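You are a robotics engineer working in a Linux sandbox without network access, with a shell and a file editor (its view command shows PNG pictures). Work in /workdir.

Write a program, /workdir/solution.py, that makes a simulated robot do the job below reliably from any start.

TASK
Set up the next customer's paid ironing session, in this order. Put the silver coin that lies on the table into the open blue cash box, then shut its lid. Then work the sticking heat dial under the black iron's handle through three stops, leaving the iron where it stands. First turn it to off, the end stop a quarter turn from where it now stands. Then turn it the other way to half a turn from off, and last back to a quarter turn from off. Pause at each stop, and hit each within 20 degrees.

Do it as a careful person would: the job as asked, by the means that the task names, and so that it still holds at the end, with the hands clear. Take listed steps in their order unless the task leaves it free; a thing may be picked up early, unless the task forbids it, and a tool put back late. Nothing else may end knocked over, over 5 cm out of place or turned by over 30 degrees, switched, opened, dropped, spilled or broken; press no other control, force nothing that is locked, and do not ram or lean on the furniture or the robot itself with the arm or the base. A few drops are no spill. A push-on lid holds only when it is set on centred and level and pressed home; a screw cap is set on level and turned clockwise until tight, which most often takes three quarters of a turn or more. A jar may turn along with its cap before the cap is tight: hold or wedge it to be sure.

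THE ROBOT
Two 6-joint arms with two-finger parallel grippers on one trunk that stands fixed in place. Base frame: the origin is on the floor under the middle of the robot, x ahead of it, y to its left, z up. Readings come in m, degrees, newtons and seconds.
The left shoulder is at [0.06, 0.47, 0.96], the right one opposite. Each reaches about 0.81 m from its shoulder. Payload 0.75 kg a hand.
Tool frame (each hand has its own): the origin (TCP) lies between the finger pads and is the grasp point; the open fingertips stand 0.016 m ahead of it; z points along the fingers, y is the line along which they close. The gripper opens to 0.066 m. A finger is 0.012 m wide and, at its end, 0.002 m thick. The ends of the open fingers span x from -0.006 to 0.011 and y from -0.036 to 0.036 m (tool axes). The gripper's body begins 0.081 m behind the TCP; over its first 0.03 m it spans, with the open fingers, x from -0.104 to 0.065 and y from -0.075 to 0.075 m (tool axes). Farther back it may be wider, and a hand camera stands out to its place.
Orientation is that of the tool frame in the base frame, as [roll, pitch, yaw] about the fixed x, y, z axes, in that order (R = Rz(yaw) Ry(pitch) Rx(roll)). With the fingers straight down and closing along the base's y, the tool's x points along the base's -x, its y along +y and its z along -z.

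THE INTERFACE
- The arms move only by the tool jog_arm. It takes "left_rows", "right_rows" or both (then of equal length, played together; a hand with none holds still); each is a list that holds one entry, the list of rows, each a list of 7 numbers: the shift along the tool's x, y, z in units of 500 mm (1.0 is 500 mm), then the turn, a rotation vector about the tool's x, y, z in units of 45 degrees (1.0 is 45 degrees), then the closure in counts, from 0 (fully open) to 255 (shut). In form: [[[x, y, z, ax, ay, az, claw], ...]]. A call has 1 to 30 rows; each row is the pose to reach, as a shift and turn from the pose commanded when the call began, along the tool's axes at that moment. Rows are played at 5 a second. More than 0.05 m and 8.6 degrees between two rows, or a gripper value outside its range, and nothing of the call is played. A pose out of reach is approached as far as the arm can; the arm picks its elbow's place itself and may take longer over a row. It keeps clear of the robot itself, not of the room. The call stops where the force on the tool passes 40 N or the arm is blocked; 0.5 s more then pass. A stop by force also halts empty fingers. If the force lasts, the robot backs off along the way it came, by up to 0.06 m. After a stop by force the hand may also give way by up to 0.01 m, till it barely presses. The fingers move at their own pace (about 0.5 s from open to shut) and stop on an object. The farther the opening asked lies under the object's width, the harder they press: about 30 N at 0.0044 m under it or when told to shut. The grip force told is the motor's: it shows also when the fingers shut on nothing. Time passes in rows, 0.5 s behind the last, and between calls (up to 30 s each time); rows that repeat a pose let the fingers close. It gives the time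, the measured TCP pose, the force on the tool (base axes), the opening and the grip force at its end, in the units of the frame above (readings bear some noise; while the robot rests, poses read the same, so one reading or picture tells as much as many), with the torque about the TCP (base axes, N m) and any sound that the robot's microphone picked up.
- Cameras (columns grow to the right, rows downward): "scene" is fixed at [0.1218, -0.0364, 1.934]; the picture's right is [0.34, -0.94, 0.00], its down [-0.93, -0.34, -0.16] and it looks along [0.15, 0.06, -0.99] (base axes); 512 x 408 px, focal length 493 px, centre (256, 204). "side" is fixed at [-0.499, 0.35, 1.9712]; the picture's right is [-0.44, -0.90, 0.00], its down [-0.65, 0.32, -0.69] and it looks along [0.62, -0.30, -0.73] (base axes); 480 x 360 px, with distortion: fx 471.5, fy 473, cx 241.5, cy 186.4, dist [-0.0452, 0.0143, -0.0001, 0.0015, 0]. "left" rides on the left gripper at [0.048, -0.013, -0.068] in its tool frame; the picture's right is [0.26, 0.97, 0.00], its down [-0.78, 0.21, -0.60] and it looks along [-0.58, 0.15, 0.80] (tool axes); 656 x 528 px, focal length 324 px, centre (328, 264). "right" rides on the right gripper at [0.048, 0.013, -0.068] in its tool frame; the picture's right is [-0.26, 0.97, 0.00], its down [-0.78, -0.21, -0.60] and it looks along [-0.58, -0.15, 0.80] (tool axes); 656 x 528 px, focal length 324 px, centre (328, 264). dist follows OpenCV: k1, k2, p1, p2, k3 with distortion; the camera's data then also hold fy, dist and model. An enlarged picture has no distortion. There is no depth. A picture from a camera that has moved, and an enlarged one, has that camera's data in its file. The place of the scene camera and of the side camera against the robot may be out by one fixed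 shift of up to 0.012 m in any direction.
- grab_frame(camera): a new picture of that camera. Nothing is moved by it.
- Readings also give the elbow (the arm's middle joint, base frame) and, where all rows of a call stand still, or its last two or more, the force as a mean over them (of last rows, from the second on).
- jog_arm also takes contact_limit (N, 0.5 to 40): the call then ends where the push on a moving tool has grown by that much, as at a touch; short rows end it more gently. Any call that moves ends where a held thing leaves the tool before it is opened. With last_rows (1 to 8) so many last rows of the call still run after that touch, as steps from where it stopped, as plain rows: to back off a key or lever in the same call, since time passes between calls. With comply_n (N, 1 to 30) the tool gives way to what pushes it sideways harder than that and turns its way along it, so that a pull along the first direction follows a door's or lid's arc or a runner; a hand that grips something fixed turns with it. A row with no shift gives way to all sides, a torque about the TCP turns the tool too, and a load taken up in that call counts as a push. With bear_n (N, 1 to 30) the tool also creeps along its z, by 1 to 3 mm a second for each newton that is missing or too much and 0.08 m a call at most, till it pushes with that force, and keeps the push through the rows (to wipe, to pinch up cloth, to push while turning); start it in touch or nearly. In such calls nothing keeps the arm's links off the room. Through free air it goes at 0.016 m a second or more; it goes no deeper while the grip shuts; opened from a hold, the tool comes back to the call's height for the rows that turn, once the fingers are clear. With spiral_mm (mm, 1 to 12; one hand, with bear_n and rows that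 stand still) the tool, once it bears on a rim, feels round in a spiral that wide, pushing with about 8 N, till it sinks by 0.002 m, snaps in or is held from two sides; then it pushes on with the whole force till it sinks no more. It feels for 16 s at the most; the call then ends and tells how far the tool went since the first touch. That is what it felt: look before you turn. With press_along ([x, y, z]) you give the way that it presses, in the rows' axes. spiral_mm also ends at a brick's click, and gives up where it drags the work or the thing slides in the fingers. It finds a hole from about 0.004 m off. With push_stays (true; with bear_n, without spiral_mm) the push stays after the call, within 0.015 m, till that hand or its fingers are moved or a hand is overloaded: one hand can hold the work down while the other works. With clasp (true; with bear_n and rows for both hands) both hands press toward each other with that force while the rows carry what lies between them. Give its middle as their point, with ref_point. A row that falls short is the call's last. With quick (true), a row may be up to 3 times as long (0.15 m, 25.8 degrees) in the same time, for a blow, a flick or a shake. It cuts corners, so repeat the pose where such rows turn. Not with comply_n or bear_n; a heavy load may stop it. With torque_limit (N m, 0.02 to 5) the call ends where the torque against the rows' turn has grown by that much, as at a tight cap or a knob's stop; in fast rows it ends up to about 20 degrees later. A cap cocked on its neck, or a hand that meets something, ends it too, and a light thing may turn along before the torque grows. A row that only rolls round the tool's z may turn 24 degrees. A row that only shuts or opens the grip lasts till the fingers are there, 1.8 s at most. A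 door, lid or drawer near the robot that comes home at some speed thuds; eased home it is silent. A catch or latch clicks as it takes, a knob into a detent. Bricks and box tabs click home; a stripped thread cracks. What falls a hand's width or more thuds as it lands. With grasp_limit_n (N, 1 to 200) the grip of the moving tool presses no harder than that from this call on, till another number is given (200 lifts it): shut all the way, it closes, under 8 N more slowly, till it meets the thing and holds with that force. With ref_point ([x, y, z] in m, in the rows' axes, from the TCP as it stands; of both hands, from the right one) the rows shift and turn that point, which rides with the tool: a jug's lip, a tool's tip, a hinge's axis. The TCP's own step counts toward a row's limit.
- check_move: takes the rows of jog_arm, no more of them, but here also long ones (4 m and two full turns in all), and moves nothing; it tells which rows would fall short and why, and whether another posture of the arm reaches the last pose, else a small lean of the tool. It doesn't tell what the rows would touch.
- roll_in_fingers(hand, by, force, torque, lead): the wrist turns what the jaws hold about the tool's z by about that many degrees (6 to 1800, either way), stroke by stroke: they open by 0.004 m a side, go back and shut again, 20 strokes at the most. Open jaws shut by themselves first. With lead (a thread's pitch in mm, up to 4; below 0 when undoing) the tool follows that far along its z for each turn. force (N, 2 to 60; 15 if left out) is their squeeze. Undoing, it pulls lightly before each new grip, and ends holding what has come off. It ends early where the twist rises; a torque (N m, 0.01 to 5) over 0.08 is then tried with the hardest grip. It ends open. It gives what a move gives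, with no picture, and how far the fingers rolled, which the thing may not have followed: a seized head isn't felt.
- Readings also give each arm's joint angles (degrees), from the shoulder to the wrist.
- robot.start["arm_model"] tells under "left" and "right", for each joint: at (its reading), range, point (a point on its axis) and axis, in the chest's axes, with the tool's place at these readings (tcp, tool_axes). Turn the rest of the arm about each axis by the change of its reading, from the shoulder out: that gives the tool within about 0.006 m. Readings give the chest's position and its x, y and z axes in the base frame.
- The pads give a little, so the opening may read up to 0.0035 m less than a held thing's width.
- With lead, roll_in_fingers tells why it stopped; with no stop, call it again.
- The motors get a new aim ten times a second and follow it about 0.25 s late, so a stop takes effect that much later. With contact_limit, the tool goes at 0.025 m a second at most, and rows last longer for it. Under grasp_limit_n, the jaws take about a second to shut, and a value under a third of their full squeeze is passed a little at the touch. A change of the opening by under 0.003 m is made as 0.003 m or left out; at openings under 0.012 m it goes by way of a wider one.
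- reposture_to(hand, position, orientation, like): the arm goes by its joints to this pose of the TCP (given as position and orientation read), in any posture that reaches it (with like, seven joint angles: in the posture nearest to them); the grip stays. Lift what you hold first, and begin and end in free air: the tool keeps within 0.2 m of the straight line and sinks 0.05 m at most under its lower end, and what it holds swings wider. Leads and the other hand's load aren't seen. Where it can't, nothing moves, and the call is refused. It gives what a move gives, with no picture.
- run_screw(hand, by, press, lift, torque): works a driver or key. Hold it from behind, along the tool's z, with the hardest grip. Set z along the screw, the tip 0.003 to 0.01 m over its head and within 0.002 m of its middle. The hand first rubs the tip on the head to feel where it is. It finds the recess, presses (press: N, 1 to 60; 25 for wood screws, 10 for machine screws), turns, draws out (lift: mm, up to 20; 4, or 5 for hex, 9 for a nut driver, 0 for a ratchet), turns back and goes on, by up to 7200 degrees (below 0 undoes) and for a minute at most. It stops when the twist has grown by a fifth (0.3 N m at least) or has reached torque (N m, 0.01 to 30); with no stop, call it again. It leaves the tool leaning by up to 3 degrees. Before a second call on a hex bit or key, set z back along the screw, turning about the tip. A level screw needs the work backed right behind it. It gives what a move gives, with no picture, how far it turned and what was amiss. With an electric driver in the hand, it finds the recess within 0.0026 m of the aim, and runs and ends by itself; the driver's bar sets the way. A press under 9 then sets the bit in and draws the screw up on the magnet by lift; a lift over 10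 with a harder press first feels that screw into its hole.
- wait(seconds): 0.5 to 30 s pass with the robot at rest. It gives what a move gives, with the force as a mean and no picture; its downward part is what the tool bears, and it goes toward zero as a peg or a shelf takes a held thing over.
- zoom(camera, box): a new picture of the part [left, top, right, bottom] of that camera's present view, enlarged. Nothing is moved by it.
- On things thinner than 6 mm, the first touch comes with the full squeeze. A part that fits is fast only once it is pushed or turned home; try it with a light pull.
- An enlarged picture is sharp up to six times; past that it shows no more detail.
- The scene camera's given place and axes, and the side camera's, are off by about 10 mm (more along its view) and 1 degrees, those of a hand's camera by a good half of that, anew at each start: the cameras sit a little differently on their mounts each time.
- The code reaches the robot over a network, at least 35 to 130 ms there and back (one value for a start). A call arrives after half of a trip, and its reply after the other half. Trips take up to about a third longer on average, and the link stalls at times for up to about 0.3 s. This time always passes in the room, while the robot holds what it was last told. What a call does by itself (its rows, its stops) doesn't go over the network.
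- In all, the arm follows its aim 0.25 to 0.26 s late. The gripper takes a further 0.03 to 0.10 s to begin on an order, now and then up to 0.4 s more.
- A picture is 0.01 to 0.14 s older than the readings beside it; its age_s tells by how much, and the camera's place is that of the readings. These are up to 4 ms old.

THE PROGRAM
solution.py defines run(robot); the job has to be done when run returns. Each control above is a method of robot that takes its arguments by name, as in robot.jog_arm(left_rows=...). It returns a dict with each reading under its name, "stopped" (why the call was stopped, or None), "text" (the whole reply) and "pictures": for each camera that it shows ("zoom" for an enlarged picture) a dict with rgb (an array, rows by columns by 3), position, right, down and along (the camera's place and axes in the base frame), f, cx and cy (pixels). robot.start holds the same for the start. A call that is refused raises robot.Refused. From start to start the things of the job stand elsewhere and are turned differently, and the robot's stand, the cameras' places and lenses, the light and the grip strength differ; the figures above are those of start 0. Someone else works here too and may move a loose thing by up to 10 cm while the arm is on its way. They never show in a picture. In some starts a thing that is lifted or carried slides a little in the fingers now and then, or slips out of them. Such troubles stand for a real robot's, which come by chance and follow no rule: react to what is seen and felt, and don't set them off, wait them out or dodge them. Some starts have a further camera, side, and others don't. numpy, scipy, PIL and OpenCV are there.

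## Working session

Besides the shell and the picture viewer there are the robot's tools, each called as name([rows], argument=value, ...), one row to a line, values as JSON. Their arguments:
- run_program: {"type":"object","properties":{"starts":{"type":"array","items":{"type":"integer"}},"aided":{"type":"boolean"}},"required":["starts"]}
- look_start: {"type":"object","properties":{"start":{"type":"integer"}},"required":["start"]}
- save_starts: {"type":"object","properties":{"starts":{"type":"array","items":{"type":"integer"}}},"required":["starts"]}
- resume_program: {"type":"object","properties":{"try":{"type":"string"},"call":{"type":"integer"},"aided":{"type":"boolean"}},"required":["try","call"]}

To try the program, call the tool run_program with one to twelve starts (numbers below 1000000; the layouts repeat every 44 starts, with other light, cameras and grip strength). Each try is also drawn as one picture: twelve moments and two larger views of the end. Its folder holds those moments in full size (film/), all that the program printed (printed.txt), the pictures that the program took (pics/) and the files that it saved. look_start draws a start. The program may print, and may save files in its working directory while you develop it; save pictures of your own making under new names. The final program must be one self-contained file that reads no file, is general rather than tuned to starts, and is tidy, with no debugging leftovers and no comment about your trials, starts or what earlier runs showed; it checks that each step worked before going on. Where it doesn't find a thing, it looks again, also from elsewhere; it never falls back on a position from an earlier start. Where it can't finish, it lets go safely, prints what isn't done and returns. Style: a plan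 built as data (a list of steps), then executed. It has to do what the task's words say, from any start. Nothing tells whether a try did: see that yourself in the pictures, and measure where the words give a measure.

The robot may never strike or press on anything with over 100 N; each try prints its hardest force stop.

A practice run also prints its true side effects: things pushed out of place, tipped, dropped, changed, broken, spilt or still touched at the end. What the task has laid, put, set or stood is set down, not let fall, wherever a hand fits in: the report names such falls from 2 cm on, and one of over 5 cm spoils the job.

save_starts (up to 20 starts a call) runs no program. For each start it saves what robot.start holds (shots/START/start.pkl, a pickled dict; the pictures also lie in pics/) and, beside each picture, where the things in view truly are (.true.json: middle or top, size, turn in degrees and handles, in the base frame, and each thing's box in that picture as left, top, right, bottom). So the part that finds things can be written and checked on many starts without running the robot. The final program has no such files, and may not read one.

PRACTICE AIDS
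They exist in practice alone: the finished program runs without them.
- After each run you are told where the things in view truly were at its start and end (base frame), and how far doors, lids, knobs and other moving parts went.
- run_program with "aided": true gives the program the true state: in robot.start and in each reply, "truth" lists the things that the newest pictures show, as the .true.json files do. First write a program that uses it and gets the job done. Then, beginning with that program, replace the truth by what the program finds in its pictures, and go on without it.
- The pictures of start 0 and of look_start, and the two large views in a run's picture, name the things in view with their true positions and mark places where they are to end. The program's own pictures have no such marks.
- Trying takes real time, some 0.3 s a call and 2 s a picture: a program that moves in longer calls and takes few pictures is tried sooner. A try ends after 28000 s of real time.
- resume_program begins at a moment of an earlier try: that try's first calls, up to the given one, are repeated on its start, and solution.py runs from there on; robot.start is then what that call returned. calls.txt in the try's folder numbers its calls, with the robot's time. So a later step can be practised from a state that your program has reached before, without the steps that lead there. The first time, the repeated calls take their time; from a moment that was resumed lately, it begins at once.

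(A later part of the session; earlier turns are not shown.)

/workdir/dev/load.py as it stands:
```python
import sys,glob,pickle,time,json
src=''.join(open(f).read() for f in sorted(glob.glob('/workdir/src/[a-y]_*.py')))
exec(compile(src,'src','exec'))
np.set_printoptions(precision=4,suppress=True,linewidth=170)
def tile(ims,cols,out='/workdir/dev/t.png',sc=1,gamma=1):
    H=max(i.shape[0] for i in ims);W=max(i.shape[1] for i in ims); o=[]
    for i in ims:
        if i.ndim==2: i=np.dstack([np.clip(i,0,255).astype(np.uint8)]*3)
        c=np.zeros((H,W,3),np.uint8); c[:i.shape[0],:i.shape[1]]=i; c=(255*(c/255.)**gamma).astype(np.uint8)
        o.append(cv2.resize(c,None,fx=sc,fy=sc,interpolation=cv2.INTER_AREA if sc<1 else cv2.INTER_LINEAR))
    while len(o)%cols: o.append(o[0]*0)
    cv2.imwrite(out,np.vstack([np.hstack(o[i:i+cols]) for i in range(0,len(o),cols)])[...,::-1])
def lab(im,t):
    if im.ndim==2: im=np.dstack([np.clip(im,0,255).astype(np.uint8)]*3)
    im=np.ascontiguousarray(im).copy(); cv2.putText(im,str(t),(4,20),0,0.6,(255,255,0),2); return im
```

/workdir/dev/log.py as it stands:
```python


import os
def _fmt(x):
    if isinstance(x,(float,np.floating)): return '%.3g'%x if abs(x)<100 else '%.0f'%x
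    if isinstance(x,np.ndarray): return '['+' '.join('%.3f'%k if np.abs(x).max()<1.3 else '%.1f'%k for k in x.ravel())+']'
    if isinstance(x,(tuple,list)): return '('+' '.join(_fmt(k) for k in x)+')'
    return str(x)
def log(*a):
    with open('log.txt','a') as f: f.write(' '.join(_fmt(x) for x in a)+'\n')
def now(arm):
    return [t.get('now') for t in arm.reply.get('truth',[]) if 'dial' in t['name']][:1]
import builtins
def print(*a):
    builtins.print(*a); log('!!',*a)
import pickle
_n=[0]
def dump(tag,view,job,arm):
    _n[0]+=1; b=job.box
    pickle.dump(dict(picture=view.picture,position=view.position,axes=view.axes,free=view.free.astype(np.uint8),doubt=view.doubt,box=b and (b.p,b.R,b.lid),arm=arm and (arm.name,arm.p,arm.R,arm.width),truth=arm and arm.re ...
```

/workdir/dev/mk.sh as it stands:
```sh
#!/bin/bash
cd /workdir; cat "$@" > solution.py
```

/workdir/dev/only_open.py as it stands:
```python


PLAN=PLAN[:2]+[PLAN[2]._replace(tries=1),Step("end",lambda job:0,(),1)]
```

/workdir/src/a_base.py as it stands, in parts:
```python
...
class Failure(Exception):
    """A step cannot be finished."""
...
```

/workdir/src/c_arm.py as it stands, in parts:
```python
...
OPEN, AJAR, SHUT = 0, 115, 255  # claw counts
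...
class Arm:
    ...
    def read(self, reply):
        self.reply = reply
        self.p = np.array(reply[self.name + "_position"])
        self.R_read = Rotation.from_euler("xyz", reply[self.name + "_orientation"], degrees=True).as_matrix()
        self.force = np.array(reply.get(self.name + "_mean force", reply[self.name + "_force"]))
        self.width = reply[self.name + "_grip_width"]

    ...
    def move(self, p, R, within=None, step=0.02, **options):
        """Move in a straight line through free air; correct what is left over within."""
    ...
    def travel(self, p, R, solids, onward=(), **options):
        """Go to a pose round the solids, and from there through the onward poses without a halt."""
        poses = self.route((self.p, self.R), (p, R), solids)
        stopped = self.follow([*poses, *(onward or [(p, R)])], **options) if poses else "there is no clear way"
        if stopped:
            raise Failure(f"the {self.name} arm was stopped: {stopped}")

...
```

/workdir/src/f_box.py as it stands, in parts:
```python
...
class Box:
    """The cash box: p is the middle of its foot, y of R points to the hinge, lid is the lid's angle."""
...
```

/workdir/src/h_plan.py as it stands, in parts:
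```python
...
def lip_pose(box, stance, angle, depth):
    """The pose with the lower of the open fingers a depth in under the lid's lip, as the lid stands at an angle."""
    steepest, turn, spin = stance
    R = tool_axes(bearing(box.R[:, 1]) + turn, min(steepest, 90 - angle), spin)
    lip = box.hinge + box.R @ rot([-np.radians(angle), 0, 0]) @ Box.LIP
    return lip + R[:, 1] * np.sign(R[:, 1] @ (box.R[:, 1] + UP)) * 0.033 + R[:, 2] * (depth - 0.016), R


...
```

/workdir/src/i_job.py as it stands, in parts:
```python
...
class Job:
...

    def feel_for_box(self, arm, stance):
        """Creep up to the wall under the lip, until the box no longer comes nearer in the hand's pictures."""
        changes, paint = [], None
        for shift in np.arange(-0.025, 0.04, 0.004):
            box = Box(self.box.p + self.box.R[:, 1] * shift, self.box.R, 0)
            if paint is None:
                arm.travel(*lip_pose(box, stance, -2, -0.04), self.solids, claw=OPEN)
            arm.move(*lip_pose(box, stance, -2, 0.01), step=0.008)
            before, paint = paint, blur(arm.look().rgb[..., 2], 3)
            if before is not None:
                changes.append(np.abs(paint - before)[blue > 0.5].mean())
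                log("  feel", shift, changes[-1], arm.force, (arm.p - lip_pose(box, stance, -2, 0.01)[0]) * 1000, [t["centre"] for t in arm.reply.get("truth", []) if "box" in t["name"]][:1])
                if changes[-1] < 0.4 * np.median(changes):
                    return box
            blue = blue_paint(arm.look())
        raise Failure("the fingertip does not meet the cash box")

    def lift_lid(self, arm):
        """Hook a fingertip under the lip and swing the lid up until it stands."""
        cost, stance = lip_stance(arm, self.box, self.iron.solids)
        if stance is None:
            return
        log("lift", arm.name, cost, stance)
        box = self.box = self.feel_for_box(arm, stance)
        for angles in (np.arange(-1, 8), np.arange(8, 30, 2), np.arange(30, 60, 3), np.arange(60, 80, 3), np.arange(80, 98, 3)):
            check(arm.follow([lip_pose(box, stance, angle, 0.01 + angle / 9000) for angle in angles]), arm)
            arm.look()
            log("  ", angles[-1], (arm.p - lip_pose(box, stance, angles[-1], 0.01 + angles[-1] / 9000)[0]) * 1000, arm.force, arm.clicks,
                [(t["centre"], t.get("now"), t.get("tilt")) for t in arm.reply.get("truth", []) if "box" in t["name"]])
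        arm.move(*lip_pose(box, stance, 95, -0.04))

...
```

```bash
cd /workdir; cat src/d_dial.py src/e_coin.py src/f_box.py
```

```text
# ---------------------------------------------------------------- reading the dial

# The dial's frame has its origin in the middle of its top and x through SILK; all words read along y.
DIAL_Z = 0.836
DIAL_WORDS = {"SILK": (15.9, 0, 5.0), "COTTON": (-15.9, 0, 2.8),  # middle and letter height, mm
              "OFF": (0, 16.0, 4.0), "WOOL": (0, -15.9, 2.48)}
GLYPHS = {"O": (0.06, 1.01, 1.13), "F": (0.1, 0.73, 0.89), "S": (0.04, 0.87, 0.97), "I": (0.1, 0.21, 0.4),
          "L": (0.1, 0.75, 0.89), "K": (0.1, 0.94, 1.05), "W": (0, 1.37, 1.37), "C": (0.06, 0.95, 1.05),
          "T": (0.02, 0.86, 0.89), "N": (0.1, 0.85, 1.05)}  # bearing, width and advance, in letter heights
LETTER_PX = 40


def word_bitmap(word, softness):
    """A word in sans-serif capitals, blurred by softness (mm), and the size of its pixels (mm)."""
    h = LETTER_PX
    bitmap, x = np.zeros((2 * h, int(sum(GLYPHS[c][2] for c in word) * h) + h), np.float32), 0.5
    for letter in word:
        lead, width, advance = GLYPHS[letter]
        sheet = cv2.putText(np.zeros((200, 200), np.uint8), letter, (20, 150), cv2.FONT_HERSHEY_SIMPLEX, 4, 255, 17)
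        u, v, du, dv = cv2.boundingRect(sheet)
        left, width = round((x + lead) * h), round(width * h)
        bitmap[h // 2:h // 2 + h, left:left + width] = cv2.resize(
            sheet[v:v + dv, u:u + du], (width, h), interpolation=cv2.INTER_AREA) / 255
        x += advance
    pixel = DIAL_WORDS[word][2] / h
    return blur(bitmap, softness / pixel), pixel


def word_samples(word, softness):
    """Points of the dial's top around a word, and the ink there with zero mean and unit norm."""
    bitmap, pixel = word_bitmap(word, softness)
    stride = max(1, round(max(softness, 0.25) / pixel))
    v, u = (k.ravel() for k in np.mgrid[0:bitmap.shape[0]:stride, 0:bitmap.shape[1]:stride])
    x, y, _ = DIAL_WORDS[word]
    points = np.stack([x + (v + 0.5 - bitmap.shape[0] / 2) * pixel, y + (u + 0.5 - bitmap.shape[1] / 2) * pixel, 0 * v], -1)
    return points / 1000, unit(bitmap[v, u] - bitmap[v, u].mean())


def dial_template(step):
    n = int(24 / step)
    x, y = np.meshgrid(np.arange(-n, n + 1) * step, np.arange(n, -n - 1, -1) * step)
    template = 0
    for word, (wx, wy, _) in DIAL_WORDS.items():
        bitmap, pixel = word_bitmap(word, step)
        template = template + sample(bitmap, np.stack([y - wy, x - wx], -1) / pixel + np.array(bitmap.shape[::-1]) / 2)
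    return template - blur(template, 5)


def white_ink(view, radius):
    """How much each pixel stands out as a bright stroke thinner than twice the radius (pixels)."""
    grey = blur(view.rgb.min(2), 0.7)
    ground = cv2.morphologyEx(grey, cv2.MORPH_OPEN, disc(radius))
    return np.tanh((grey - ground) / (0.6 * ground + 15))


def find_dial(view, guess, radius):
    """The pose of the dial's top from the words printed on it, or None."""
    per_mm = view.scale(guess) / 1000
    ink, template = white_ink(view, per_mm), dial_template(0.5)
    n, candidates = len(template) // 2, []
    for depth in (0.92, 1, 1.08):
        middle = view.position + (guess - view.position) * depth
        plan, points = view.from_above(blur(ink, 0.4 * per_mm), middle, radius + 0.025, 0.0005)
        for yaw in range(0, 360, 5):
            turned = cv2.warpAffine(template, cv2.getRotationMatrix2D((n, n), yaw, 1), template.shape)
            _, peak, _, (u, v) = cv2.minMaxLoc(cv2.matchTemplate(plan, turned, cv2.TM_CCORR))
            candidates.append((peak, yaw, points[v + n, u + n]))
    levels = [(softness, blur(ink, 0.8 * softness * per_mm), [word_samples(w, softness) for w in DIAL_WORDS])
              for softness in (0.6, 0.3, 0.15)]
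    tried, best = [], (1.0, None)
    for _, yaw, middle in sorted(candidates, key=lambda c: -c[0]):
        sight = unit(middle - view.position)
        if any(abs(wrap(yaw - a)) < 15 and np.linalg.norm(np.cross(sight, middle - m)) < 0.004 for a, m in tried):
            continue
        tried.append((yaw, middle))
        across = unit(np.cross(sight, UP))
        basis = np.array([across * 0.0005, np.cross(sight, across) * 0.0005, sight * 0.004])

        def pose(x):
            return middle + x[:3] @ basis, rot([x[4] * 0.03, x[5] * 0.03, 0]) @ rot_z(yaw + 2 * x[3])

        def cost(x):
            (p, R), total = pose(x), 0.005 * (x[4] ** 2 + x[5] ** 2)
            for points, pattern in words:
                seen = view.sample(image, p + points @ R.T)
                seen -= seen.mean()
                total -= (max(seen @ pattern, 0) / (np.linalg.norm(seen) + 0.01 * np.sqrt(len(seen)))) ** 2
            return total

        x = np.zeros(6)
        for softness, image, words in levels:
            x = polish(cost, x, 2 * softness).x
        best = max(best, (-cost(x), pose(x)), key=lambda b: b[0])
        if best[0] > 1.5 or len(tried) == 4:
            break
    view.quality = best[0]
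    return best[1]




# ---------------------------------------------------------------- finding the coin

COIN_RADIUS, COIN_RING, COIN_Z = 0.012, 0.00875, TABLE_Z + 0.002


def silver_discs(view, middle, half, scales=(1.0,)):
    """Coin-sized grey discs that are lighter than their ground all round: [(contrast, middle)], best first."""
    step = max(half / 250, 0.0005)
    smooth = blur(view.rgb, max(0.5 * step * view.scale(middle), 0.3)) + 8
    plan, points = view.from_above(smooth, middle, half + 0.02, step)
    light, tint = np.log(plan.min(2) + 1), np.log((plan.max(2) + 1) / (plan.min(2) + 1))
    visible, found = view.shows(points), []
    for scale in scales:
        radius = COIN_RADIUS * scale / step
        gap = max(0.0012, 0.9 / view.scale(middle)) / step

        def shifted(way, distance):
            return cv2.warpAffine(light, np.c_[np.eye(2), way[:2] * distance], light.shape[::-1])

        steps = np.sort([shifted(way, radius - gap) - shifted(way, radius + gap) for way in circle(20)], 0)
        face = disc(0.7 * radius).astype(np.float32)
        grey = cv2.filter2D(tint, -1, face / face.sum()) < 0.5
        whole = cv2.erode(visible.astype(np.uint8), disc(radius + gap), borderValue=0) > 0
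        contrast = np.tanh(steps[1:10]).mean(0) * (grey & whole)
        for v, u in np.argwhere((contrast > 0.05) & (contrast == cv2.dilate(contrast, disc(radius)))):
            found.append((contrast[v, u], points[v, u], scale))
    kept = []
    for contrast, point, scale in sorted(found, key=lambda disc: -disc[0]):
        if all(np.linalg.norm(point - other) > COIN_RADIUS for _, other, _ in kept[:20]):
            kept.append((contrast, point, scale))
    return [(contrast, view.position + (point - view.position) / scale) for contrast, point, scale in kept[:20]]


def best_ellipse(radii, ways, weights):
    """The ellipse of about the ring's size that gathers most of the weights (radii by ways): its radius along each way."""
    def terms(points):
        x, y = points[..., 0], points[..., 1]
        return np.stack([x * x, x * y, y * y, x, y], -1)

    random, n = np.random.default_rng(0), len(ways)
    picks = (random.integers(0, n // 6, (3000, 5)) + np.arange(5) * n // 5 + random.integers(0, n, (3000, 1))) % n
    conics = np.linalg.pinv(terms(ways * radii[weights.argmax(0), None] / COIN_RING)[picks]).sum(-1)
    a, b = conics[:, :3] @ terms(ways)[:, :3].T, conics[:, 3:] @ ways[:, :2].T
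    found = 2 * COIN_RING / np.maximum(b + np.sqrt(np.abs(b * b + 4 * a)), 0.1)
    gathered = weights[np.searchsorted(radii[:-1], found), np.arange(n)] * (np.abs(found - COIN_RING) < 0.003)
    return found[(gathered.sum(1) * (np.abs(found.mean(1) - COIN_RING) < 0.0013)).argmax()]


def fit_coin(view, middle):
    """The middle and normal of the coin's face from the ring printed on it, or None."""
    pixel, ways = 1 / view.scale(middle), circle(90)
    grey = blur(np.log(view.rgb.mean(2) + 5.0), max(0.00007 / pixel, 0.6))
    gap, noise = max(0.0004, 2 * pixel), max(0.00003, 0.2 * pixel)
    sight = unit(middle - view.position)
    across = unit(np.cross(sight, view.axes[:, 1]))
    basis = np.array([across * 0.001, np.cross(sight, across) * 0.001, sight * 0.005])

    def pose(x):
        return middle + x[:3] @ basis, rot([x[3] * 0.05, x[4] * 0.05, 0])

    def ring(x, radii):
        p, R = pose(x)
        return view.project(p + (ways @ R.T) * radii[..., None])

    def darkness(x, radii):
        inner, on, outer = (sample(grey, ring(x, radii[:, None] + offset)) for offset in (-gap, 0, gap))
        return np.minimum(inner, outer) - on

    def misfit(x):
        p, R = pose(x)
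        flat = View(view.picture, (view.position - p) @ R, R.T @ view.axes).on_plane(pixels, 0)
        return (np.linalg.norm(flat, axis=1) - COIN_RING) / noise

    x, radii = np.zeros(5), COIN_RING + np.linspace(-0.003, 0.003, 121)
    pixels, clear = ring(x, best_ellipse(radii, ways, np.tanh(darkness(x, radii) / 0.05))), True
    for reach in (0.0005, 0.0004, 0.0004):
        x = least_squares(lambda x: np.r_[misfit(x) * clear, x[3:]], x, loss="cauchy", f_scale=2).x
        radii = COIN_RING + np.linspace(-reach, reach, 41)
        dark = darkness(x, radii)
        pixels, clear = ring(x, radii[dark.argmax(0)]), dark.max(0) > 0.012
    share = np.mean(clear & (np.abs(misfit(x)) < 2))
    p, R = pose(x)
    view.share = share
    return (p, R[:, 2]) if share > 0.55 else None




# ---------------------------------------------------------------- finding the cash box

class Box:
    """The cash box: p is the middle of its foot, y of R points to the hinge, lid is the lid's angle."""
    HALF, HEIGHT, FLOOR = np.array([0.1235, 0.082]), 0.053, 0.004
    HINGE, LID_OPEN = np.array([0, 0.087, 0.0525]), 105
    LIP = np.array([0, -0.177, 0.005])  # from the hinge
    LID_LENGTH, LID_DEPTH, LID_TOP = 0.171, 0.0215, 0.03  # the lid's wall is LID_DEPTH high, its top bulges to LID_TOP

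    def __init__(self, p, R, lid):
        self.p, self.R, self.lid = p, R, lid
        self.hinge, self.lid_axes = p + R @ self.HINGE, R @ rot([-np.radians(lid), 0, 0])
        self.body = Solid(p, R, [*-self.HALF, 0], [*self.HALF, self.HEIGHT])
        self.cover = Solid(self.hinge, self.lid_axes, [-self.HALF[0], -self.LID_LENGTH, 0],
                           [self.HALF[0], self.HALF[1] - self.HINGE[1], self.LID_DEPTH])

    @property
    def walls(self):
        (x, y), z = self.HALF + 0.002, self.HEIGHT
        spans = [((-x, -y), (x, 0.01 - y)), ((-x, y - 0.01), (x, y)), ((-x, -y), (0.01 - x, y)), ((x - 0.01, -y), (x, y))]
        return [Solid(self.p, self.R, [*low, 0], [*high, z]) for low, high in spans]

    @property
    def solids(self):
        """The walls, the lid with its lip, and the lid's handle."""
        return self.walls + [Solid(self.hinge, self.lid_axes, [-0.125, -0.175, 0], [0.125, 0, self.LID_TOP]),
                             Solid(self.hinge, self.lid_axes, [-0.048, -0.093, 0], [0.048, -0.081, 0.046])]

    def holds(self, point):
        return (np.abs(self.body.local(point)) < [*self.HALF - 0.004, 0.04]).all() and point[2] < self.body.middle[2]

    def marks(self, eye):
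        """The edges of the floor that show through the opening, or the handle and hinges of a shut lid."""
        x, y = np.eye(3)[:2]
        if self.lid == 0:
            runs = [((0, 0, 0.094), x, 7), ((-0.06, 0.088, 0.053), x, 3), ((0.06, 0.088, 0.053), x, 3)]
        else:
            runs = [run for s in (-1, 1) for run in (((0, s * 0.074, 0.005), x, 17), ((s * 0.115, 0, 0.005), y, 11))]
        edges = np.vstack([edge_run(self.p + self.R @ middle, self.R @ way, count) for middle, way, count in runs])
        rays = (eye - edges[:, :3]) @ self.R
        at_rim = (edges[:, :3] - self.p) @ self.R + rays * (self.HEIGHT - self.FLOOR) / rays[:, 2:]
        return edges[(np.abs(at_rim[:, :2]) < self.HALF - 0.004).all(1) | (self.lid == 0)]

    def edges(self, view):
        """The points and directions of the edges that a view would show."""
        eye = view.position
        rim, lid = self.body.edges(eye, 1), self.cover.edges(eye, -1)
        lower = np.vstack([rim[(self.body.local(rim[:, :3])[:, 2] > 0) & (self.lid > 0)], self.marks(eye)])
        edges = np.vstack([lower[~self.cover.hides(lower[:, :3], eye)], lid[~self.body.hides(lid[:, :3], eye)]])
        return np.hsplit(edges[view.sample(view.free, edges[:, :3]) > 0.99], 2)


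def edge_tensor(rgb, sigma):
    """How strongly the colours change along x, across both and along y."""
    slopes = gradient(np.log(rgb + 15.0), sigma)
    gx, gy = slopes[..., 0], slopes[..., 1]
    return np.stack([(gx * gx).mean(2), (gx * gy).mean(2), (gy * gy).mean(2)], -1)


def edge_strength(tensor, normals):
    """From 0 to 1, how clearly an edge runs square to each normal."""
    nx, ny = normals[..., 0], normals[..., 1]
    across = tensor[..., 0] * nx * nx + 2 * tensor[..., 1] * nx * ny + tensor[..., 2] * ny * ny
    along = tensor[..., 0] + tensor[..., 2] - across
    return np.tanh(np.sqrt(np.maximum(across - 6 * along, 0)) / 0.2)


def blue_paint(view):
    """From 0 to 1, whether a pixel may be the box's paint, glare included."""
    r, g, b = np.moveaxis(blur(view.rgb, 1) + 3, -1, 0)
    return np.clip(np.maximum((np.log(b * b / (r * g)) / 2 - 0.2) / 0.2, (b - 200) / 30 * (b >= r)), 0, 1)


def rim_candidates(view, blue, middle, half):
    """Places and turns at which most of a blue rectangle of the rim's size shows, best first."""
    step, found = 0.003, []
    middle = np.r_[middle[:2], TABLE_Z + Box.HEIGHT]
    plan, points = view.from_above(blur(view.rgb, max(0.4 * step * view.scale(middle), 0.3)), middle, half + 0.15, step)
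    known = cv2.erode(view.sample(view.free, points), disc(2))
    layers = np.dstack([edge_tensor(plan, 0.8), 1 - view.sample(blue, points)]) * known[..., None]
    (a, b), n = np.round(Box.HALF / step).astype(int), len(plan) // 2
    for yaw in range(0, 180, 3):
        turned = cv2.warpAffine(layers, cv2.getRotationMatrix2D((n, n), -yaw, 1), known.shape)
        c, s = np.cos(np.radians(yaw)), np.sin(np.radians(yaw))
        long = cv2.blur(cv2.dilate(edge_strength(turned, np.array([s, c])), np.ones((3, 1))), (2 * a - 4, 1))
        short = cv2.blur(cv2.dilate(edge_strength(turned, np.array([c, -s])), np.ones((1, 3))), (1, 2 * b - 4))
        common = np.roll(short, a, 1) + np.roll(short, -a, 1) - 3 * cv2.blur(turned[..., 3], (2 * a - 4, 2 * b - 4))
        for side in (-b, b):
            score = common + 1.5 * np.roll(long, side, 0) + 0.3 * np.roll(long, -side, 0)
            for v, u in np.argwhere((score > 0.8) & (score == cv2.dilate(score, np.ones((7, 7))))):
                found.append((score[v, u], middle + rot_z(yaw) @ [u - n, n - v, 0] * step, yaw))
    kept = []
    for _, p, yaw in sorted(found, key=lambda c: -c[0]):
        if len(kept) < 8 and all(np.linalg.norm(p - q) > 0.012 or abs(wrap(2 * (yaw - a))) > 14 for q, a in kept):
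            kept.append((p, yaw))
    return kept


def fit_box(view, start, tensor, blue, lean=(0, 0, 0)):
    """Fit a box to the edges of a picture, letting the camera be a little out. Returns (support, box)."""
    sight, slack = start.p + UP * Box.HEIGHT - view.position, np.array([0.03, 0.03, 0.01])

    def moved(x):
        swing = rot(x[:3] * view.doubt)
        return view.position + swing @ (start.p + x[3:6] * slack - view.position), swing @ rot_z(5 * x[6]) @ start.R

    x = np.r_[lean, np.cross(sight, lean) * view.doubt / slack, 0]
    box = Box(*moved(x), start.lid)
    for reach in (0.016, 0.012, 0.008, 0.005, 0.003, 0.002):
        points, directions = box.edges(view)
        if len(points) < 20:
            return 0, box
        local, pixels, normals = (points - box.p) @ box.R, view.project(points), edge_normals(view, points, directions)
        span, steps = np.maximum(reach * view.scale(points), 1.5), np.linspace(-1, 1, 33)
        near = pixels[:, None] + (span[:, None] * steps)[..., None] * normals[:, None]
        strength = edge_strength(sample(tensor, near) / 9, normals[:, None]) * (1 - 0.5 * steps ** 2)
        targets, weights = near[np.arange(len(near)), strength.argmax(1)], np.tanh(6 * strength.max(1))

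        def misfit(x):
            p, R = moved(x)
            gaps = ((view.project(p + local @ R.T) - targets) * normals).sum(1) / np.maximum(0.25 * span, 0.7)
            return np.r_[np.sign(gaps) * np.sqrt(np.log1p(gaps ** 2)) * weights, x]

        x = least_squares(misfit, x, max_nfev=8).x
        box = Box(*moved(x), box.lid)
    return box_support(view, box, tensor, blue) - x @ x / 2, box


def box_support(view, box, tensor, blue):
    """Edge points of a box that the picture bears out, less those it does not and less ground that is not blue."""
    points, directions = box.edges(view)
    pixels, normals, metre = view.project(points), edge_normals(view, points, directions), view.scale(points)
    near = pixels[:, None] + np.outer(np.maximum(0.0015 * metre, 0.7), np.linspace(-1, 1, 5))[..., None] * normals[:, None]
    crowd = np.exp(-(np.linalg.norm(pixels[:, None] - pixels, axis=-1) / (0.007 * metre)) ** 2).sum(1)
    faces = np.array([solid.middle + solid.R @ (solid.half * (i, j, 0)) for solid in (box.body, box.cover)
                      for i in np.linspace(-0.85, 0.85, 7) for j in np.linspace(-0.8, 0.8, 5)])
    return (((edge_strength(sample(tensor, near), normals[:, None]).max(1) - 0.3) / crowd).sum()
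            - view.sample((1 - blue) * view.free, faces).sum())


def box_layers(view, middle):
    return edge_tensor(view.rgb, max(0.0008 * view.scale(middle), 0.8)) * view.free[..., None], blue_paint(view)


def find_box(view, middle, half, known=None):
    """The cash box as it stands before the camera, or None. A box seen earlier tells a shut one's hinge side."""
    tensor, blue = box_layers(view, middle)
    guesses = [Box(known.p, known.R, lid) for lid in (0, Box.LID_OPEN)] if known else []
    for (rim, yaw), turn, lid in product(rim_candidates(view, blue, middle, half), (0, 180), (0, Box.LID_OPEN)):
        p, R = rim if lid else view.on_plane(view.project(rim), rim[2] + Box.LID_DEPTH / 2), rot_z(yaw + turn)
        if lid or known is None or R[:, 1] @ known.R[:, 1] > 0:
            guesses.append(Box(np.r_[p[:2], TABLE_Z], R, lid))
    fits = sorted(((*fit_box(view, guess, tensor, blue), guess) for guess in guesses), key=lambda fit: -fit[0])
    fits += [(*fit_box(view, guess, tensor, blue, lean), guess) for *_, guess in fits[:2] for lean in 1.2 * circle(4)]
    view.fits = sorted(fits, key=lambda fit: -fit[0])
    support, box, _ = max(fits, key=lambda fit: fit[0], default=(0, None, None))
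    return box if box and support > (32 if box.lid else 20) else None


def copper_on_floor(view, box):
    """Points of the box's floor, in its own frame, that show copper instead of paint."""
    floor = np.array(list(product(np.arange(-0.1, 0.101, 0.008), np.arange(-0.064, 0.065, 0.008), [Box.FLOOR])))
    red, _, blue = view.sample(blur(view.rgb, 2), box.p + floor @ box.R.T).T
    return floor[red > 1.5 * blue + 15]
```

```bash
cd /workdir; cat src/g_iron.py src/h_plan.py; cat dev/ed.py dev/show.py; ls runs | tail -5; cat runs/037*/log.txt
```

```text
# ---------------------------------------------------------------- finding the iron

class Iron:
    """The iron: p is the middle of its dial's top, heading the way that its nose points."""
    HANDLE_Z, LABEL_AHEAD = 0.888, 0.055

    def __init__(self, p, heading):
        self.p, self.heading, self.R = p, heading, rot_z(heading)
        self.solids = [Solid(p, self.R, [-0.107, -0.056, -0.056], [0.137, 0.056, -0.006]),
                       Solid(p, self.R, [-0.107, -0.016, 0.026], [0.08, 0.016, 0.052]),
                       Solid(p, self.R, [-0.107, -0.045, -0.01], [-0.075, 0.045, 0.052]),
                       Solid(p, self.R, [0.04, -0.02, -0.01], [0.085, 0.02, 0.052])]


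def patch(x0, x1, y0, y1, z=0):
    x, y = np.meshgrid(np.linspace(x0, x1, 6), np.linspace(y0, y1, 3))
    return np.stack([x.ravel(), y.ravel(), np.full(x.size, z)], -1) / 1000


IRON_PATCHES = np.array([  # mm from the label's middle: label, its dark border, handle, cord sleeve, chrome sides
    *(patch(x, x + 16, y, y + 2) for x in (-18, 2) for y in (-6, 4)),
    patch(-20, 20, 11, 13), patch(-20, 20, -13, -11), patch(26, 30, -6, 6), patch(-33, -27, -7, 7),
    patch(-125, -35, -9, 9), patch(-125, -121, -45, -25, -12),
    *(patch(-110, 20, y, y + 16, -80) for y in (-50, 34))])


def find_irons(view, middle, half):
    """Where a white label sits on the end of a black handle: [(score, iron)], best first."""
    step, found = 0.002, []
    middle = np.r_[middle[:2], Iron.HANDLE_Z]
    pixels = step * view.scale(middle)
    smooth = blur(view.rgb, max(0.4 * pixels, 0.3)) + 20
    white, tint = np.sqrt(smooth.min(2) / 275), np.log(smooth.max(2) / smooth.min(2))
    busy = np.minimum(blur(np.abs(white - blur(white, 2 * pixels)), 3 * pixels), 0.08)
    layers = np.dstack([white, np.clip(tint - 0.2, 0, 0.3), busy, np.ones_like(white)]) * view.free[..., None]
    plan, points = view.from_above(layers, middle, half, step)
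    lumps = blur(cv2.morphologyEx(plan[..., 0], cv2.MORPH_TOPHAT, disc(7)) * (plan[..., 0] > 0.6), 2.5)
    peaks = np.argwhere((lumps > 0.08) & (lumps == cv2.dilate(lumps, disc(5))))
    shifts = np.array([(x, y, 0) for x in np.arange(-14, 15, 2) for y in np.arange(-4, 5, 2)]) / 1000
    headings = np.arange(0, 360, 4)
    spots = np.einsum("hij,spkj->hspki", np.array([rot_z(h) for h in headings]), shifts[:, None, None] + IRON_PATCHES)
    for v, u in sorted(peaks, key=lambda peak: -lumps[tuple(peak)])[:12]:
        white, tint, busy, shown = np.moveaxis(view.sample(layers, points[v, u] + spots).mean(-2), -1, 0)
        label, border = white[..., :4], white[..., 4:8] + 1 - shown[..., 4:8]
        score = (label.min(-1) + label.mean(-1) - border.max(-1) - border.mean(-1) + white[..., 9] - white[..., 8]
                 - 2 * tint[..., 8] + shown[..., 8] + 5 * busy[..., 10:].max(-1) - 1)
        h, s = np.unravel_index(score.argmax(), score.shape)
        dial = points[v, u] + rot_z(headings[h]) @ (shifts[s] - [Iron.LABEL_AHEAD, 0, 0])
        found.append((score[h, s], Iron(np.r_[dial[:2], DIAL_Z], headings[h])))
    return sorted(found, key=lambda iron: -iron[0])


# ---------------------------------------------------------------- choosing how to stand

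LID_GAP = 0.05
DIAL_ARM, DIAL_TILT, DIAL_SWING, DIAL_HOVER = 0.0213, 42, 35, 0.04
DIAL_FOLLOWS = 0.9  # the share of the fingertips' arc that the dial turns


def cheapest(options):
    """Of (base cost, function giving the further cost, value), the lowest (cost, value); the value may be None."""
    best = np.inf, None
    for base, further, value in sorted(options, key=lambda option: option[0]):
        if base >= best[0]:
            break
        best = min(best, (base + further(value), value), key=lambda option: option[0])
    return best


def reach_in(arm, point, R, solids, width):
    """What speaks against bringing the fingertips down onto a point."""
    pose = touching(point, R)
    if not arm.reaches(*pose) or arm.room([pose], [TABLE, STAND], fingers=False)[0] < 0.018:
        return np.inf
    return arm.awkwardness([touching(point, R, back) for back in (0, 0.03, 0.06, 0.09)], solids, width=width)


def pinch_stance(arm, spots, solids, twist=0.0):
    """Of spots (cost, point), the best one to pinch or lay a coin at with about a twist: (cost, (point, axes))."""
    cost, best = cheapest((cost + max(tilt, -1.5 * tilt) + abs(offset - twist) / 6,
                           lambda o: reach_in(arm, o[0], tool_axes(*o[1:]), solids, 0.037),
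                           (point, arm.facing(point) + offset, tilt))
                          for cost, point in spots for offset in range(-160, 161, 10) for tilt in range(-35, 41, 5))
    return cost, best and (best[0], tool_axes(*best[1:]))


def touch_stance(arm, points, solids):
    """How shut fingers best touch all of some points: (cost, axes)."""
    return cheapest((tilt + (abs(offset) + abs(spin)) / 6, lambda R: max(reach_in(arm, p, R, solids, 0) for p in points),
                     tool_axes(arm.facing(points[0]) + offset, tilt, spin))
                    for offset in range(-75, 76, 15) for tilt in range(0, 57, 8) for spin in range(-150, 151, 30))


def box_spots(box, taken):
    """Places on the box's floor away from those taken (in the box's frame); those near the middle cost least."""
    return [(np.hypot(x, y) * 60, box.p + box.R @ [x, y, Box.FLOOR])
            for x in np.linspace(-0.075, 0.075, 7) for y in np.linspace(-0.04, 0.04, 5)
            if all(np.hypot(x - u, y - v) > 0.03 for u, v, _ in taken)]


def table_spots(box):
    """Places on the table between the arms that are well away from the box."""
    spots = [np.array([x, y, TABLE_Z]) for x in (0.29, 0.35, 0.41) for y in np.arange(-0.18, 0.13, 0.05)]
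    return [p for p in spots if box.body.distance(p) > 0.05]


def lid_pose(box, stance, angle, gap=0.0):
    """The pose with the fingertips on the back of the lid as it stands at an angle, or a level gap behind it."""
    along, radius, R = stance
    on_lid = box.hinge + box.R @ rot([-np.radians(angle), 0, 0]) @ [along, -radius, Box.LID_TOP]
    return touching(on_lid + box.R[:, 1] * gap, R)


def lid_stance(arm, box):
    """How to tip the open lid over from behind with shut fingers: (cost, (along the hinge, radius, axes))."""
    states = {angle: Box(box.p, box.R, angle).solids for angle in (105, 90, 75, 60, 45)}

    def further(stance):
        p, R = lid_pose(box, stance, box.lid, LID_GAP)
        cost = arm.awkwardness([(p, R), (p - R[:, 2] * 0.04, R)], box.solids + [STAND], width=0)
        for angle in (105, 90, 75, 60) if cost < np.inf else ():
            cost += arm.awkwardness([lid_pose(box, stance, angle, 0.01)], states[angle] + states[angle - 15], fingers=False) / 4
        return cost

    facing = arm.facing(box.hinge)
    return cheapest((abs(along) * 200 + (0.15 - radius) * 500 + tilt + (abs(offset) + abs(spin)) / 8, further,
                     (along, radius, tool_axes(facing + offset, tilt, spin)))
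                    for along in (0, -0.05, 0.05, -0.1, 0.1) for radius in (0.15, 0.12) for offset in range(-75, 76, 25)
                    for tilt in range(0, 49, 8) for spin in (0, -45, 45, -90, 90))


def lip_pose(box, stance, angle, depth):
    """The pose with the lower of the open fingers a depth in under the lid's lip, as the lid stands at an angle."""
    steepest, turn, spin = stance
    R = tool_axes(bearing(box.R[:, 1]) + turn, min(steepest, 90 - angle), spin)
    lip = box.hinge + box.R @ rot([-np.radians(angle), 0, 0]) @ Box.LIP
    return lip + R[:, 1] * np.sign(R[:, 1] @ (box.R[:, 1] + UP)) * 0.033 + R[:, 2] * (depth - 0.016), R


def lip_stance(arm, box, solids):
    """How to lift the shut lid by its lip: (cost, (tilt at first, turn from square, spin))."""
    def further(stance):
        states = [(-5, -0.04), *((angle, 0.01) for angle in range(-5, 96, 20)), (95, -0.04)]
        return arm.awkwardness([lip_pose(box, stance, *state) for state in states], [*solids, TABLE, STAND], width=0.066)

    return cheapest(((60 - tilt) * 5 + abs(turn) * 2, further, (tilt, turn, spin))
                    for tilt in range(35, 61, 5) for turn in (0, -10, 10) for spin in (-90, 90))


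def dial_pose(dial, stance, angle, height=0.0, radius=DIAL_ARM):
    """The pose with the fingertips on the dial's top, at an angle from its open side, or drawn up and back."""
    side, heading = stance
    offset = rot_z(side + angle) @ [-radius, 0, height] - rot_z(heading)[:, 0] * 0.8 * max(height - 0.004, 0)
    return touching(dial + offset, tool_axes(heading, DIAL_TILT))


def dial_stance(arm, iron, solids):
    """How to reach in under the iron's handle: (cost, (bearing square to the iron, heading))."""
    def further(stance):
        poses = [dial_pose(iron.p, stance, *at) for at in ((-DIAL_SWING, 0), (DIAL_SWING, 0), (0, DIAL_HOVER))]
        return arm.awkwardness(poses, solids, width=0)

    sides = [iron.heading + turn for turn in (-90, 90)]
    return cheapest((abs(offset) + max(abs(wrap(side + offset - arm.facing(iron.p))) - 45, 0) * 2, further, (side, side + offset))
                    for side in sides for offset in range(-35, 36, 5))


def viewpoints(arm, point, distance, aside, solids):
    """Poses from which the hand camera has a clear sight of a point, the most upright first."""
    options = sorted(product(range(0, 41, 10), range(-150, 151, 30)), key=lambda o: o[0] + abs(o[1]) / 3)
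    for tilt, offset in options:
        p, R = arm.viewpoint(point, distance, aside, arm.facing(point) + offset, tilt)
        rim, eye = point + circle(6) * 0.03, p + R @ arm.mount.position
        if (arm.reaches(p, R) and arm.room([(p, R)], [*solids, TABLE], width=0.066)[0] > 0.04
                and not any(solid.hides(rim, eye).any() for solid in solids if solid.distance(point) > 0)):
            yield p, R
def sub(f,a,b):
    f='/workdir/src/'+f; s=open(f).read(); assert s.count(a)==1,(f,s.count(a),a); open(f,'w').write(s.replace(a,b))
A,H,J='c_arm.py','h_plan.py','i_job.py'
from load import *
import os
# show.py cols scale run:name ...
cols,sc=int(sys.argv[1]),float(sys.argv[2]); ims=[]
for a in sys.argv[3:]:
    r,n=a.split(':')
    for k in n.split(','):
        for f in sorted(glob.glob(f'/workdir/runs/{r}/pics/{int(k):03d}_*.png')):
            im=cv2.imread(f)[...,::-1]; im=cv2.resize(im,(656,int(656*im.shape[0]/im.shape[1])))
            ims.append(lab(im,r+' '+os.path.basename(f)[:-4]))
tile(ims,cols,sc=sc,gamma=0.7)
035_start0
036_start0
036_start132
036_start88
037_start0
box [0.303 0.316 0.780] 94.7 0 35.7
iron [0.608 -0.259 0.836] 88 1.18
inspect left (95.2 0) (36 36 36)
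  box [0.300 0.329 0.780] [2.5 2.6 0.0] 0
lift left 57.8 (55 10 -90)
  feel -0.021 15.3 [19.9 -3.5 -5.7] [0.244 0.222 0.907] ((0.28 0.324 0.806))
  feel -0.017 9.63 [19.5 -3.3 -5.8] [-0.2 -0.1 1.5] ((0.28 0.324 0.806))
  feel -0.013 10.4 [18.1 -3.0 -6.8] [0.011 -0.253 1.007] ((0.28 0.324 0.806))
  feel -0.009 12.1 [18.0 -2.1 -6.6] [0.395 -0.091 0.507] ((0.28 0.324 0.806))
  feel -0.005 22.6 [18.3 -2.7 -6.2] [-0.922 0.672 -1.193] ((0.28 0.324 0.806))
  feel -0.001 17.1 [17.8 -3.4 -6.6] [0.762 1.134 1.207] ((0.28 0.324 0.806))
  feel 0.003 15.2 [17.0 -2.7 -5.8] [-0.455 -0.503 0.907] ((0.28 0.324 0.806))
  feel 0.007 13.1 [17.7 -2.7 -6.2] [-0.071 -0.441 1.207] ((0.28 0.324 0.806))
  feel 0.011 13.2 [16.4 -3.2 -5.5] [-0.088 0.721 1.107] ((0.28 0.324 0.806))
  feel 0.015 8.73 [17.1 -2.9 -5.3] [0.3 0.5 1.3] ((0.28 0.324 0.806))
  feel 0.019 12 [16.4 -2.2 -6.7] [0.080 0.046 1.107] ((0.28 0.324 0.806))
  feel 0.023 5.1 [21.8 -4.0 -6.4] [2.9 0.1 1.3] ((0.28 0.324 0.807))
  feel 0.027 11.1 [22.1 -2.3 -6.1] [2.1 0.6 1.0] ((0.274 0.323 0.807))
  feel 0.031 5.11 [21.5 -2.5 -6.0] [2.5 1.3 0.8] ((0.271 0.323 0.807))
  feel 0.035 7.68 [16.5 -2.2 -7.0] [2.8 0.1 0.5] ((0.267 0.322 0.807))
  feel 0.039 13.7 [19.6 -2.4 -7.6] [1.6 1.2 -0.1] ((0.262 0.319 0.807))
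!! Trying to have the cash box open: the fingertip does not meet the cash box.
!! Not done: have the cash box open; end.
```

```bash
cd /workdir; ls runs/037_start0/pics | tail -12; cat runs/037_start0/calls.txt | tail -60 | cut -c1-120
```

```text
057_left.json
057_left.png
058_left.json
058_left.png
060_left.json
060_left.png
061_left.json
061_left.png
063_left.json
063_left.png
065_left.json
065_left.png
1 3.4 s jog_arm
2 5.4 s jog_arm
3 5.5 s zoom
4 7.0 s zoom
5 11.5 s jog_arm
6 11.6 s grab_frame
7 17.0 s jog_arm
8 19.2 s jog_arm
9 19.4 s grab_frame
10 19.5 s grab_frame
11 20.5 s jog_arm
12 20.6 s grab_frame
13 20.7 s grab_frame
14 21.7 s jog_arm
15 21.8 s grab_frame
16 21.9 s grab_frame
17 22.9 s jog_arm
18 23.0 s grab_frame
19 23.1 s grab_frame
20 24.2 s jog_arm
21 24.3 s grab_frame
22 24.4 s grab_frame
23 25.4 s jog_arm
24 25.5 s grab_frame
25 25.6 s grab_frame
26 26.6 s jog_arm
27 26.7 s grab_frame
28 26.8 s grab_frame
29 27.8 s jog_arm
30 27.9 s grab_frame
31 28.0 s grab_frame
32 29.1 s jog_arm
33 29.1 s grab_frame
34 29.2 s grab_frame
35 30.3 s jog_arm
36 30.4 s grab_frame
37 30.5 s grab_frame
38 31.5 s jog_arm
39 31.6 s grab_frame
40 31.7 s grab_frame
41 32.7 s jog_arm
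42 32.8 s grab_frame
43 32.9 s grab_frame
44 33.9 s jog_arm
45 34.0 s grab_frame
46 34.1 s grab_frame
47 35.2 s jog_arm
48 35.3 s grab_frame
49 35.4 s grab_frame
50 36.4 s jog_arm
51 36.5 s grab_frame
52 36.6 s grab_frame
53 37.6 s jog_arm
54 37.7 s grab_frame
55 37.8 s grab_frame
56 38.9 s jog_arm
57 39.0 s grab_frame
58 39.1 s grab_frame
59 41.5 s jog_arm
```

View /workdir/dev/t.png

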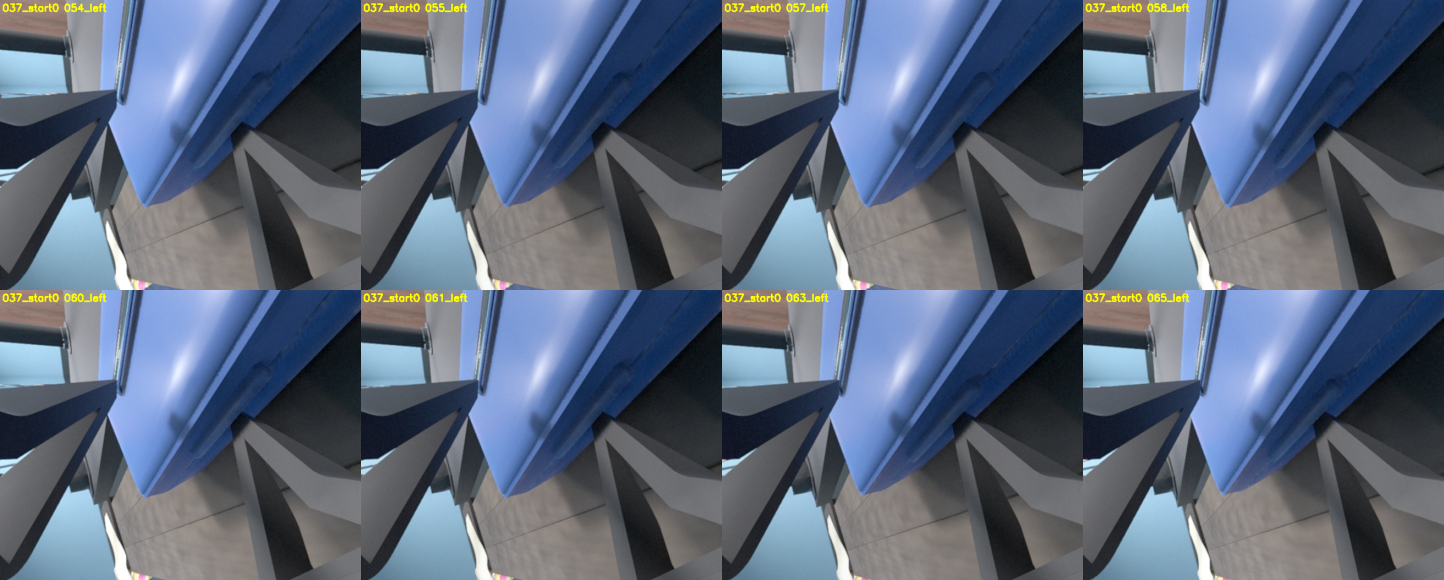

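```bash
cd /workdir/dev; cat > /tmp/e.py <<'EOF'
from ed import *
s=open('/workdir/src/i_job.py').read()
a=s.index('    def feel_for_box'); b=s.index('    def lift_lid')
s=s[:a]+'''    def feel_for_box(self, arm, stance):
        """Creep up to the wall under the lip until it holds the fingertip back. Returns the box as it was met."""
        way = self.box.R[:, 1]
        boxes = [Box(self.box.p + way * shift, self.box.R, 0) for shift in np.arange(-0.02, 0.04, 0.004)]
        arm.travel(*lip_pose(boxes[0], stance, -2, -0.04), self.solids, claw=OPEN)
        arm.move(*lip_pose(boxes[0], stance, -2, 0.01), within=0.002, step=0.008)
        for box in boxes[1:]:
            p, R = lip_pose(box, stance, -2, 0.01)
            arm.move(p, R)
            log("  feel", box.p, arm.force, (p - arm.p) @ way * 1000, [t["centre"] for t in arm.reply.get("truth", []) if "box" in t["name"]][:1])
            if (p - arm.p) @ way > 0.0017:
                return box
        raise Failure("the fingertip does not meet the cash box")

'''+s[b:]
open('/workdir/src/i_job.py','w').write(s)
EOF
python3 -c "import sys; sys.path.insert(0,'.'); exec(open('/tmp/e.py').read())"; cd ..; dev/mk.sh src/[a-i]_*.py dev/log.py dev/only_open.py
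```

```text
(no output)
```

run_program(starts=[0], aided=true)

```text
start 0: the program ran to its end; ended at 54 s after 37 calls; force stops 0; side effects: none; picture: runs/038_start0/film.png
truly, at the start (base frame, m): coin middle [0.274, 0.12, 0.781], turned -59.0 degrees; cash box middle [0.28, 0.324, 0.806], turned 95.0 degrees; cash box lid middle [0.282, 0.324, 0.856], turned to -0.0 degrees (shut 0.0, open 105.0); iron's heat dial middle [0.584, -0.261, 0.832], turned to 90.0 degrees (shut 0.0, open 270.0)
truly, at the end (base frame, m): coin middle [0.274, 0.12, 0.781], turned -59.0 degrees; cash box middle [0.271, 0.322, 0.806], turned 93.0 degrees; cash box lid middle [0.273, 0.322, 0.856], turned to -0.0 degrees (shut 0.0, open 105.0); iron's heat dial middle [0.584, -0.261, 0.832], turned to 90.0 degrees (shut 0.0, open 270.0)
truly, parts that move: cash box lid turns from 0 (shut) to 105 (open) degrees: -0 at the start, -0 to -0 on the way, -0 at the end; iron's heat dial turns from 0 (shut) to 270 (open) degrees: 90 at the start, 90 to 90 on the way, 90 at the end
Trying to have the cash box open: the lid does not come up.
Not done: have the cash box open; end.
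```

```bash
cd /workdir; cat runs/038_start0/log.txt; ls runs/038_start0/pics | grep png
```

```text
box [0.303 0.316 0.780] 94.7 0 35.7
iron [0.608 -0.259 0.836] 88 1.18
inspect left (95.3 0) (36 36 36)
  box [0.300 0.329 0.780] [2.5 2.5 0.0] 0
lift left 57.8 (55 10 -90)
  feel [0.316 0.331 0.780] [19.8 -3.1 -6.9] -0.818 ((0.28 0.324 0.806))
  feel [0.312 0.330 0.780] [19.1 -4.3 -5.7] -0.29 ((0.28 0.324 0.806))
  feel [0.308 0.330 0.780] [17.8 -3.4 -6.2] 0.66 ((0.28 0.324 0.806))
  feel [0.304 0.330 0.780] [18.7 -2.5 -6.1] 0.174 ((0.28 0.324 0.806))
  feel [0.300 0.329 0.780] [17.4 -3.2 -5.5] 0.238 ((0.28 0.324 0.806))
  feel [0.296 0.329 0.780] [18.0 -2.8 -5.6] -0.488 ((0.28 0.324 0.806))
  feel [0.292 0.329 0.780] [17.5 -1.9 -6.8] 0.923 ((0.28 0.324 0.806))
  feel [0.288 0.328 0.780] [17.4 -2.6 -6.1] -0.289 ((0.28 0.324 0.806))
  feel [0.284 0.328 0.780] [16.1 -2.6 -5.9] 0.992 ((0.28 0.324 0.806))
  feel [0.280 0.327 0.780] [18.0 -2.4 -6.3] 0.53 ((0.28 0.324 0.807))
  feel [0.276 0.327 0.780] [21.4 -2.1 -6.6] 2.72 ((0.278 0.324 0.807))
   7 [-0.3 0.9 -5.0] [16.6 -2.7 -12.2] 0 (((0.272 0.324 0.813) None 7) ((0.268 0.324 0.863) 0 None))
   28 [-0.9 0.5 -2.0] [14.4 -3.6 -4.2] 0 (((0.271 0.322 0.806) None 0) ((0.273 0.322 0.856) -0 None))
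   57 [-1.8 0.2 0.9] [11.9 -5.2 1.4] 0 (((0.271 0.322 0.806) None 0) ((0.273 0.322 0.856) -0 None))
   78 [0.5 -1.4 1.1] [8.5 -7.3 4.7] 0 (((0.271 0.322 0.806) None 0) ((0.273 0.322 0.856) -0 None))
   95 [-1.138 -0.036 0.424] [2.7 -8.6 3.7] 0 (((0.271 0.322 0.806) None 0) ((0.273 0.322 0.856) -0 None))
inspect left (95 0) (36 36 36)
  box [0.294 0.321 0.780] [3.4 3.7 0.0] 0
inspect left (-85.4 0) (35 35 35)
  box [0.288 0.321 0.780] [4.1 2.3 0.0] 0
inspect left (-85.3 0) (35 35 35)
  box [0.287 0.322 0.780] [3.8 1.9 0.0] 0
!! Trying to have the cash box open: the lid does not come up.
!! Not done: have the cash box open; end.
000_left.png
000_right.png
000_scene.png
000_side.png
004_zoom.png
005_zoom.png
008_left.png
028_left.png
030_left.png
033_left.png
035_left.png
037_left.png
041_left.png
044_left.png
046_left.png
```

```bash
cd /workdir/dev; python3 show.py 2 1.0 038_start0:28,30; cat ../runs/038_start0/calls.txt | sed -n 15,26p
```

```text
15 27.4 s jog_arm
16 28.4 s jog_arm
17 29.4 s jog_arm
18 30.4 s jog_arm
19 31.4 s jog_arm
20 32.4 s jog_arm
21 34.8 s jog_arm
22 34.9 s grab_frame
23 37.7 s jog_arm
24 37.8 s grab_frame
25 40.5 s jog_arm
26 40.5 s grab_frame
```

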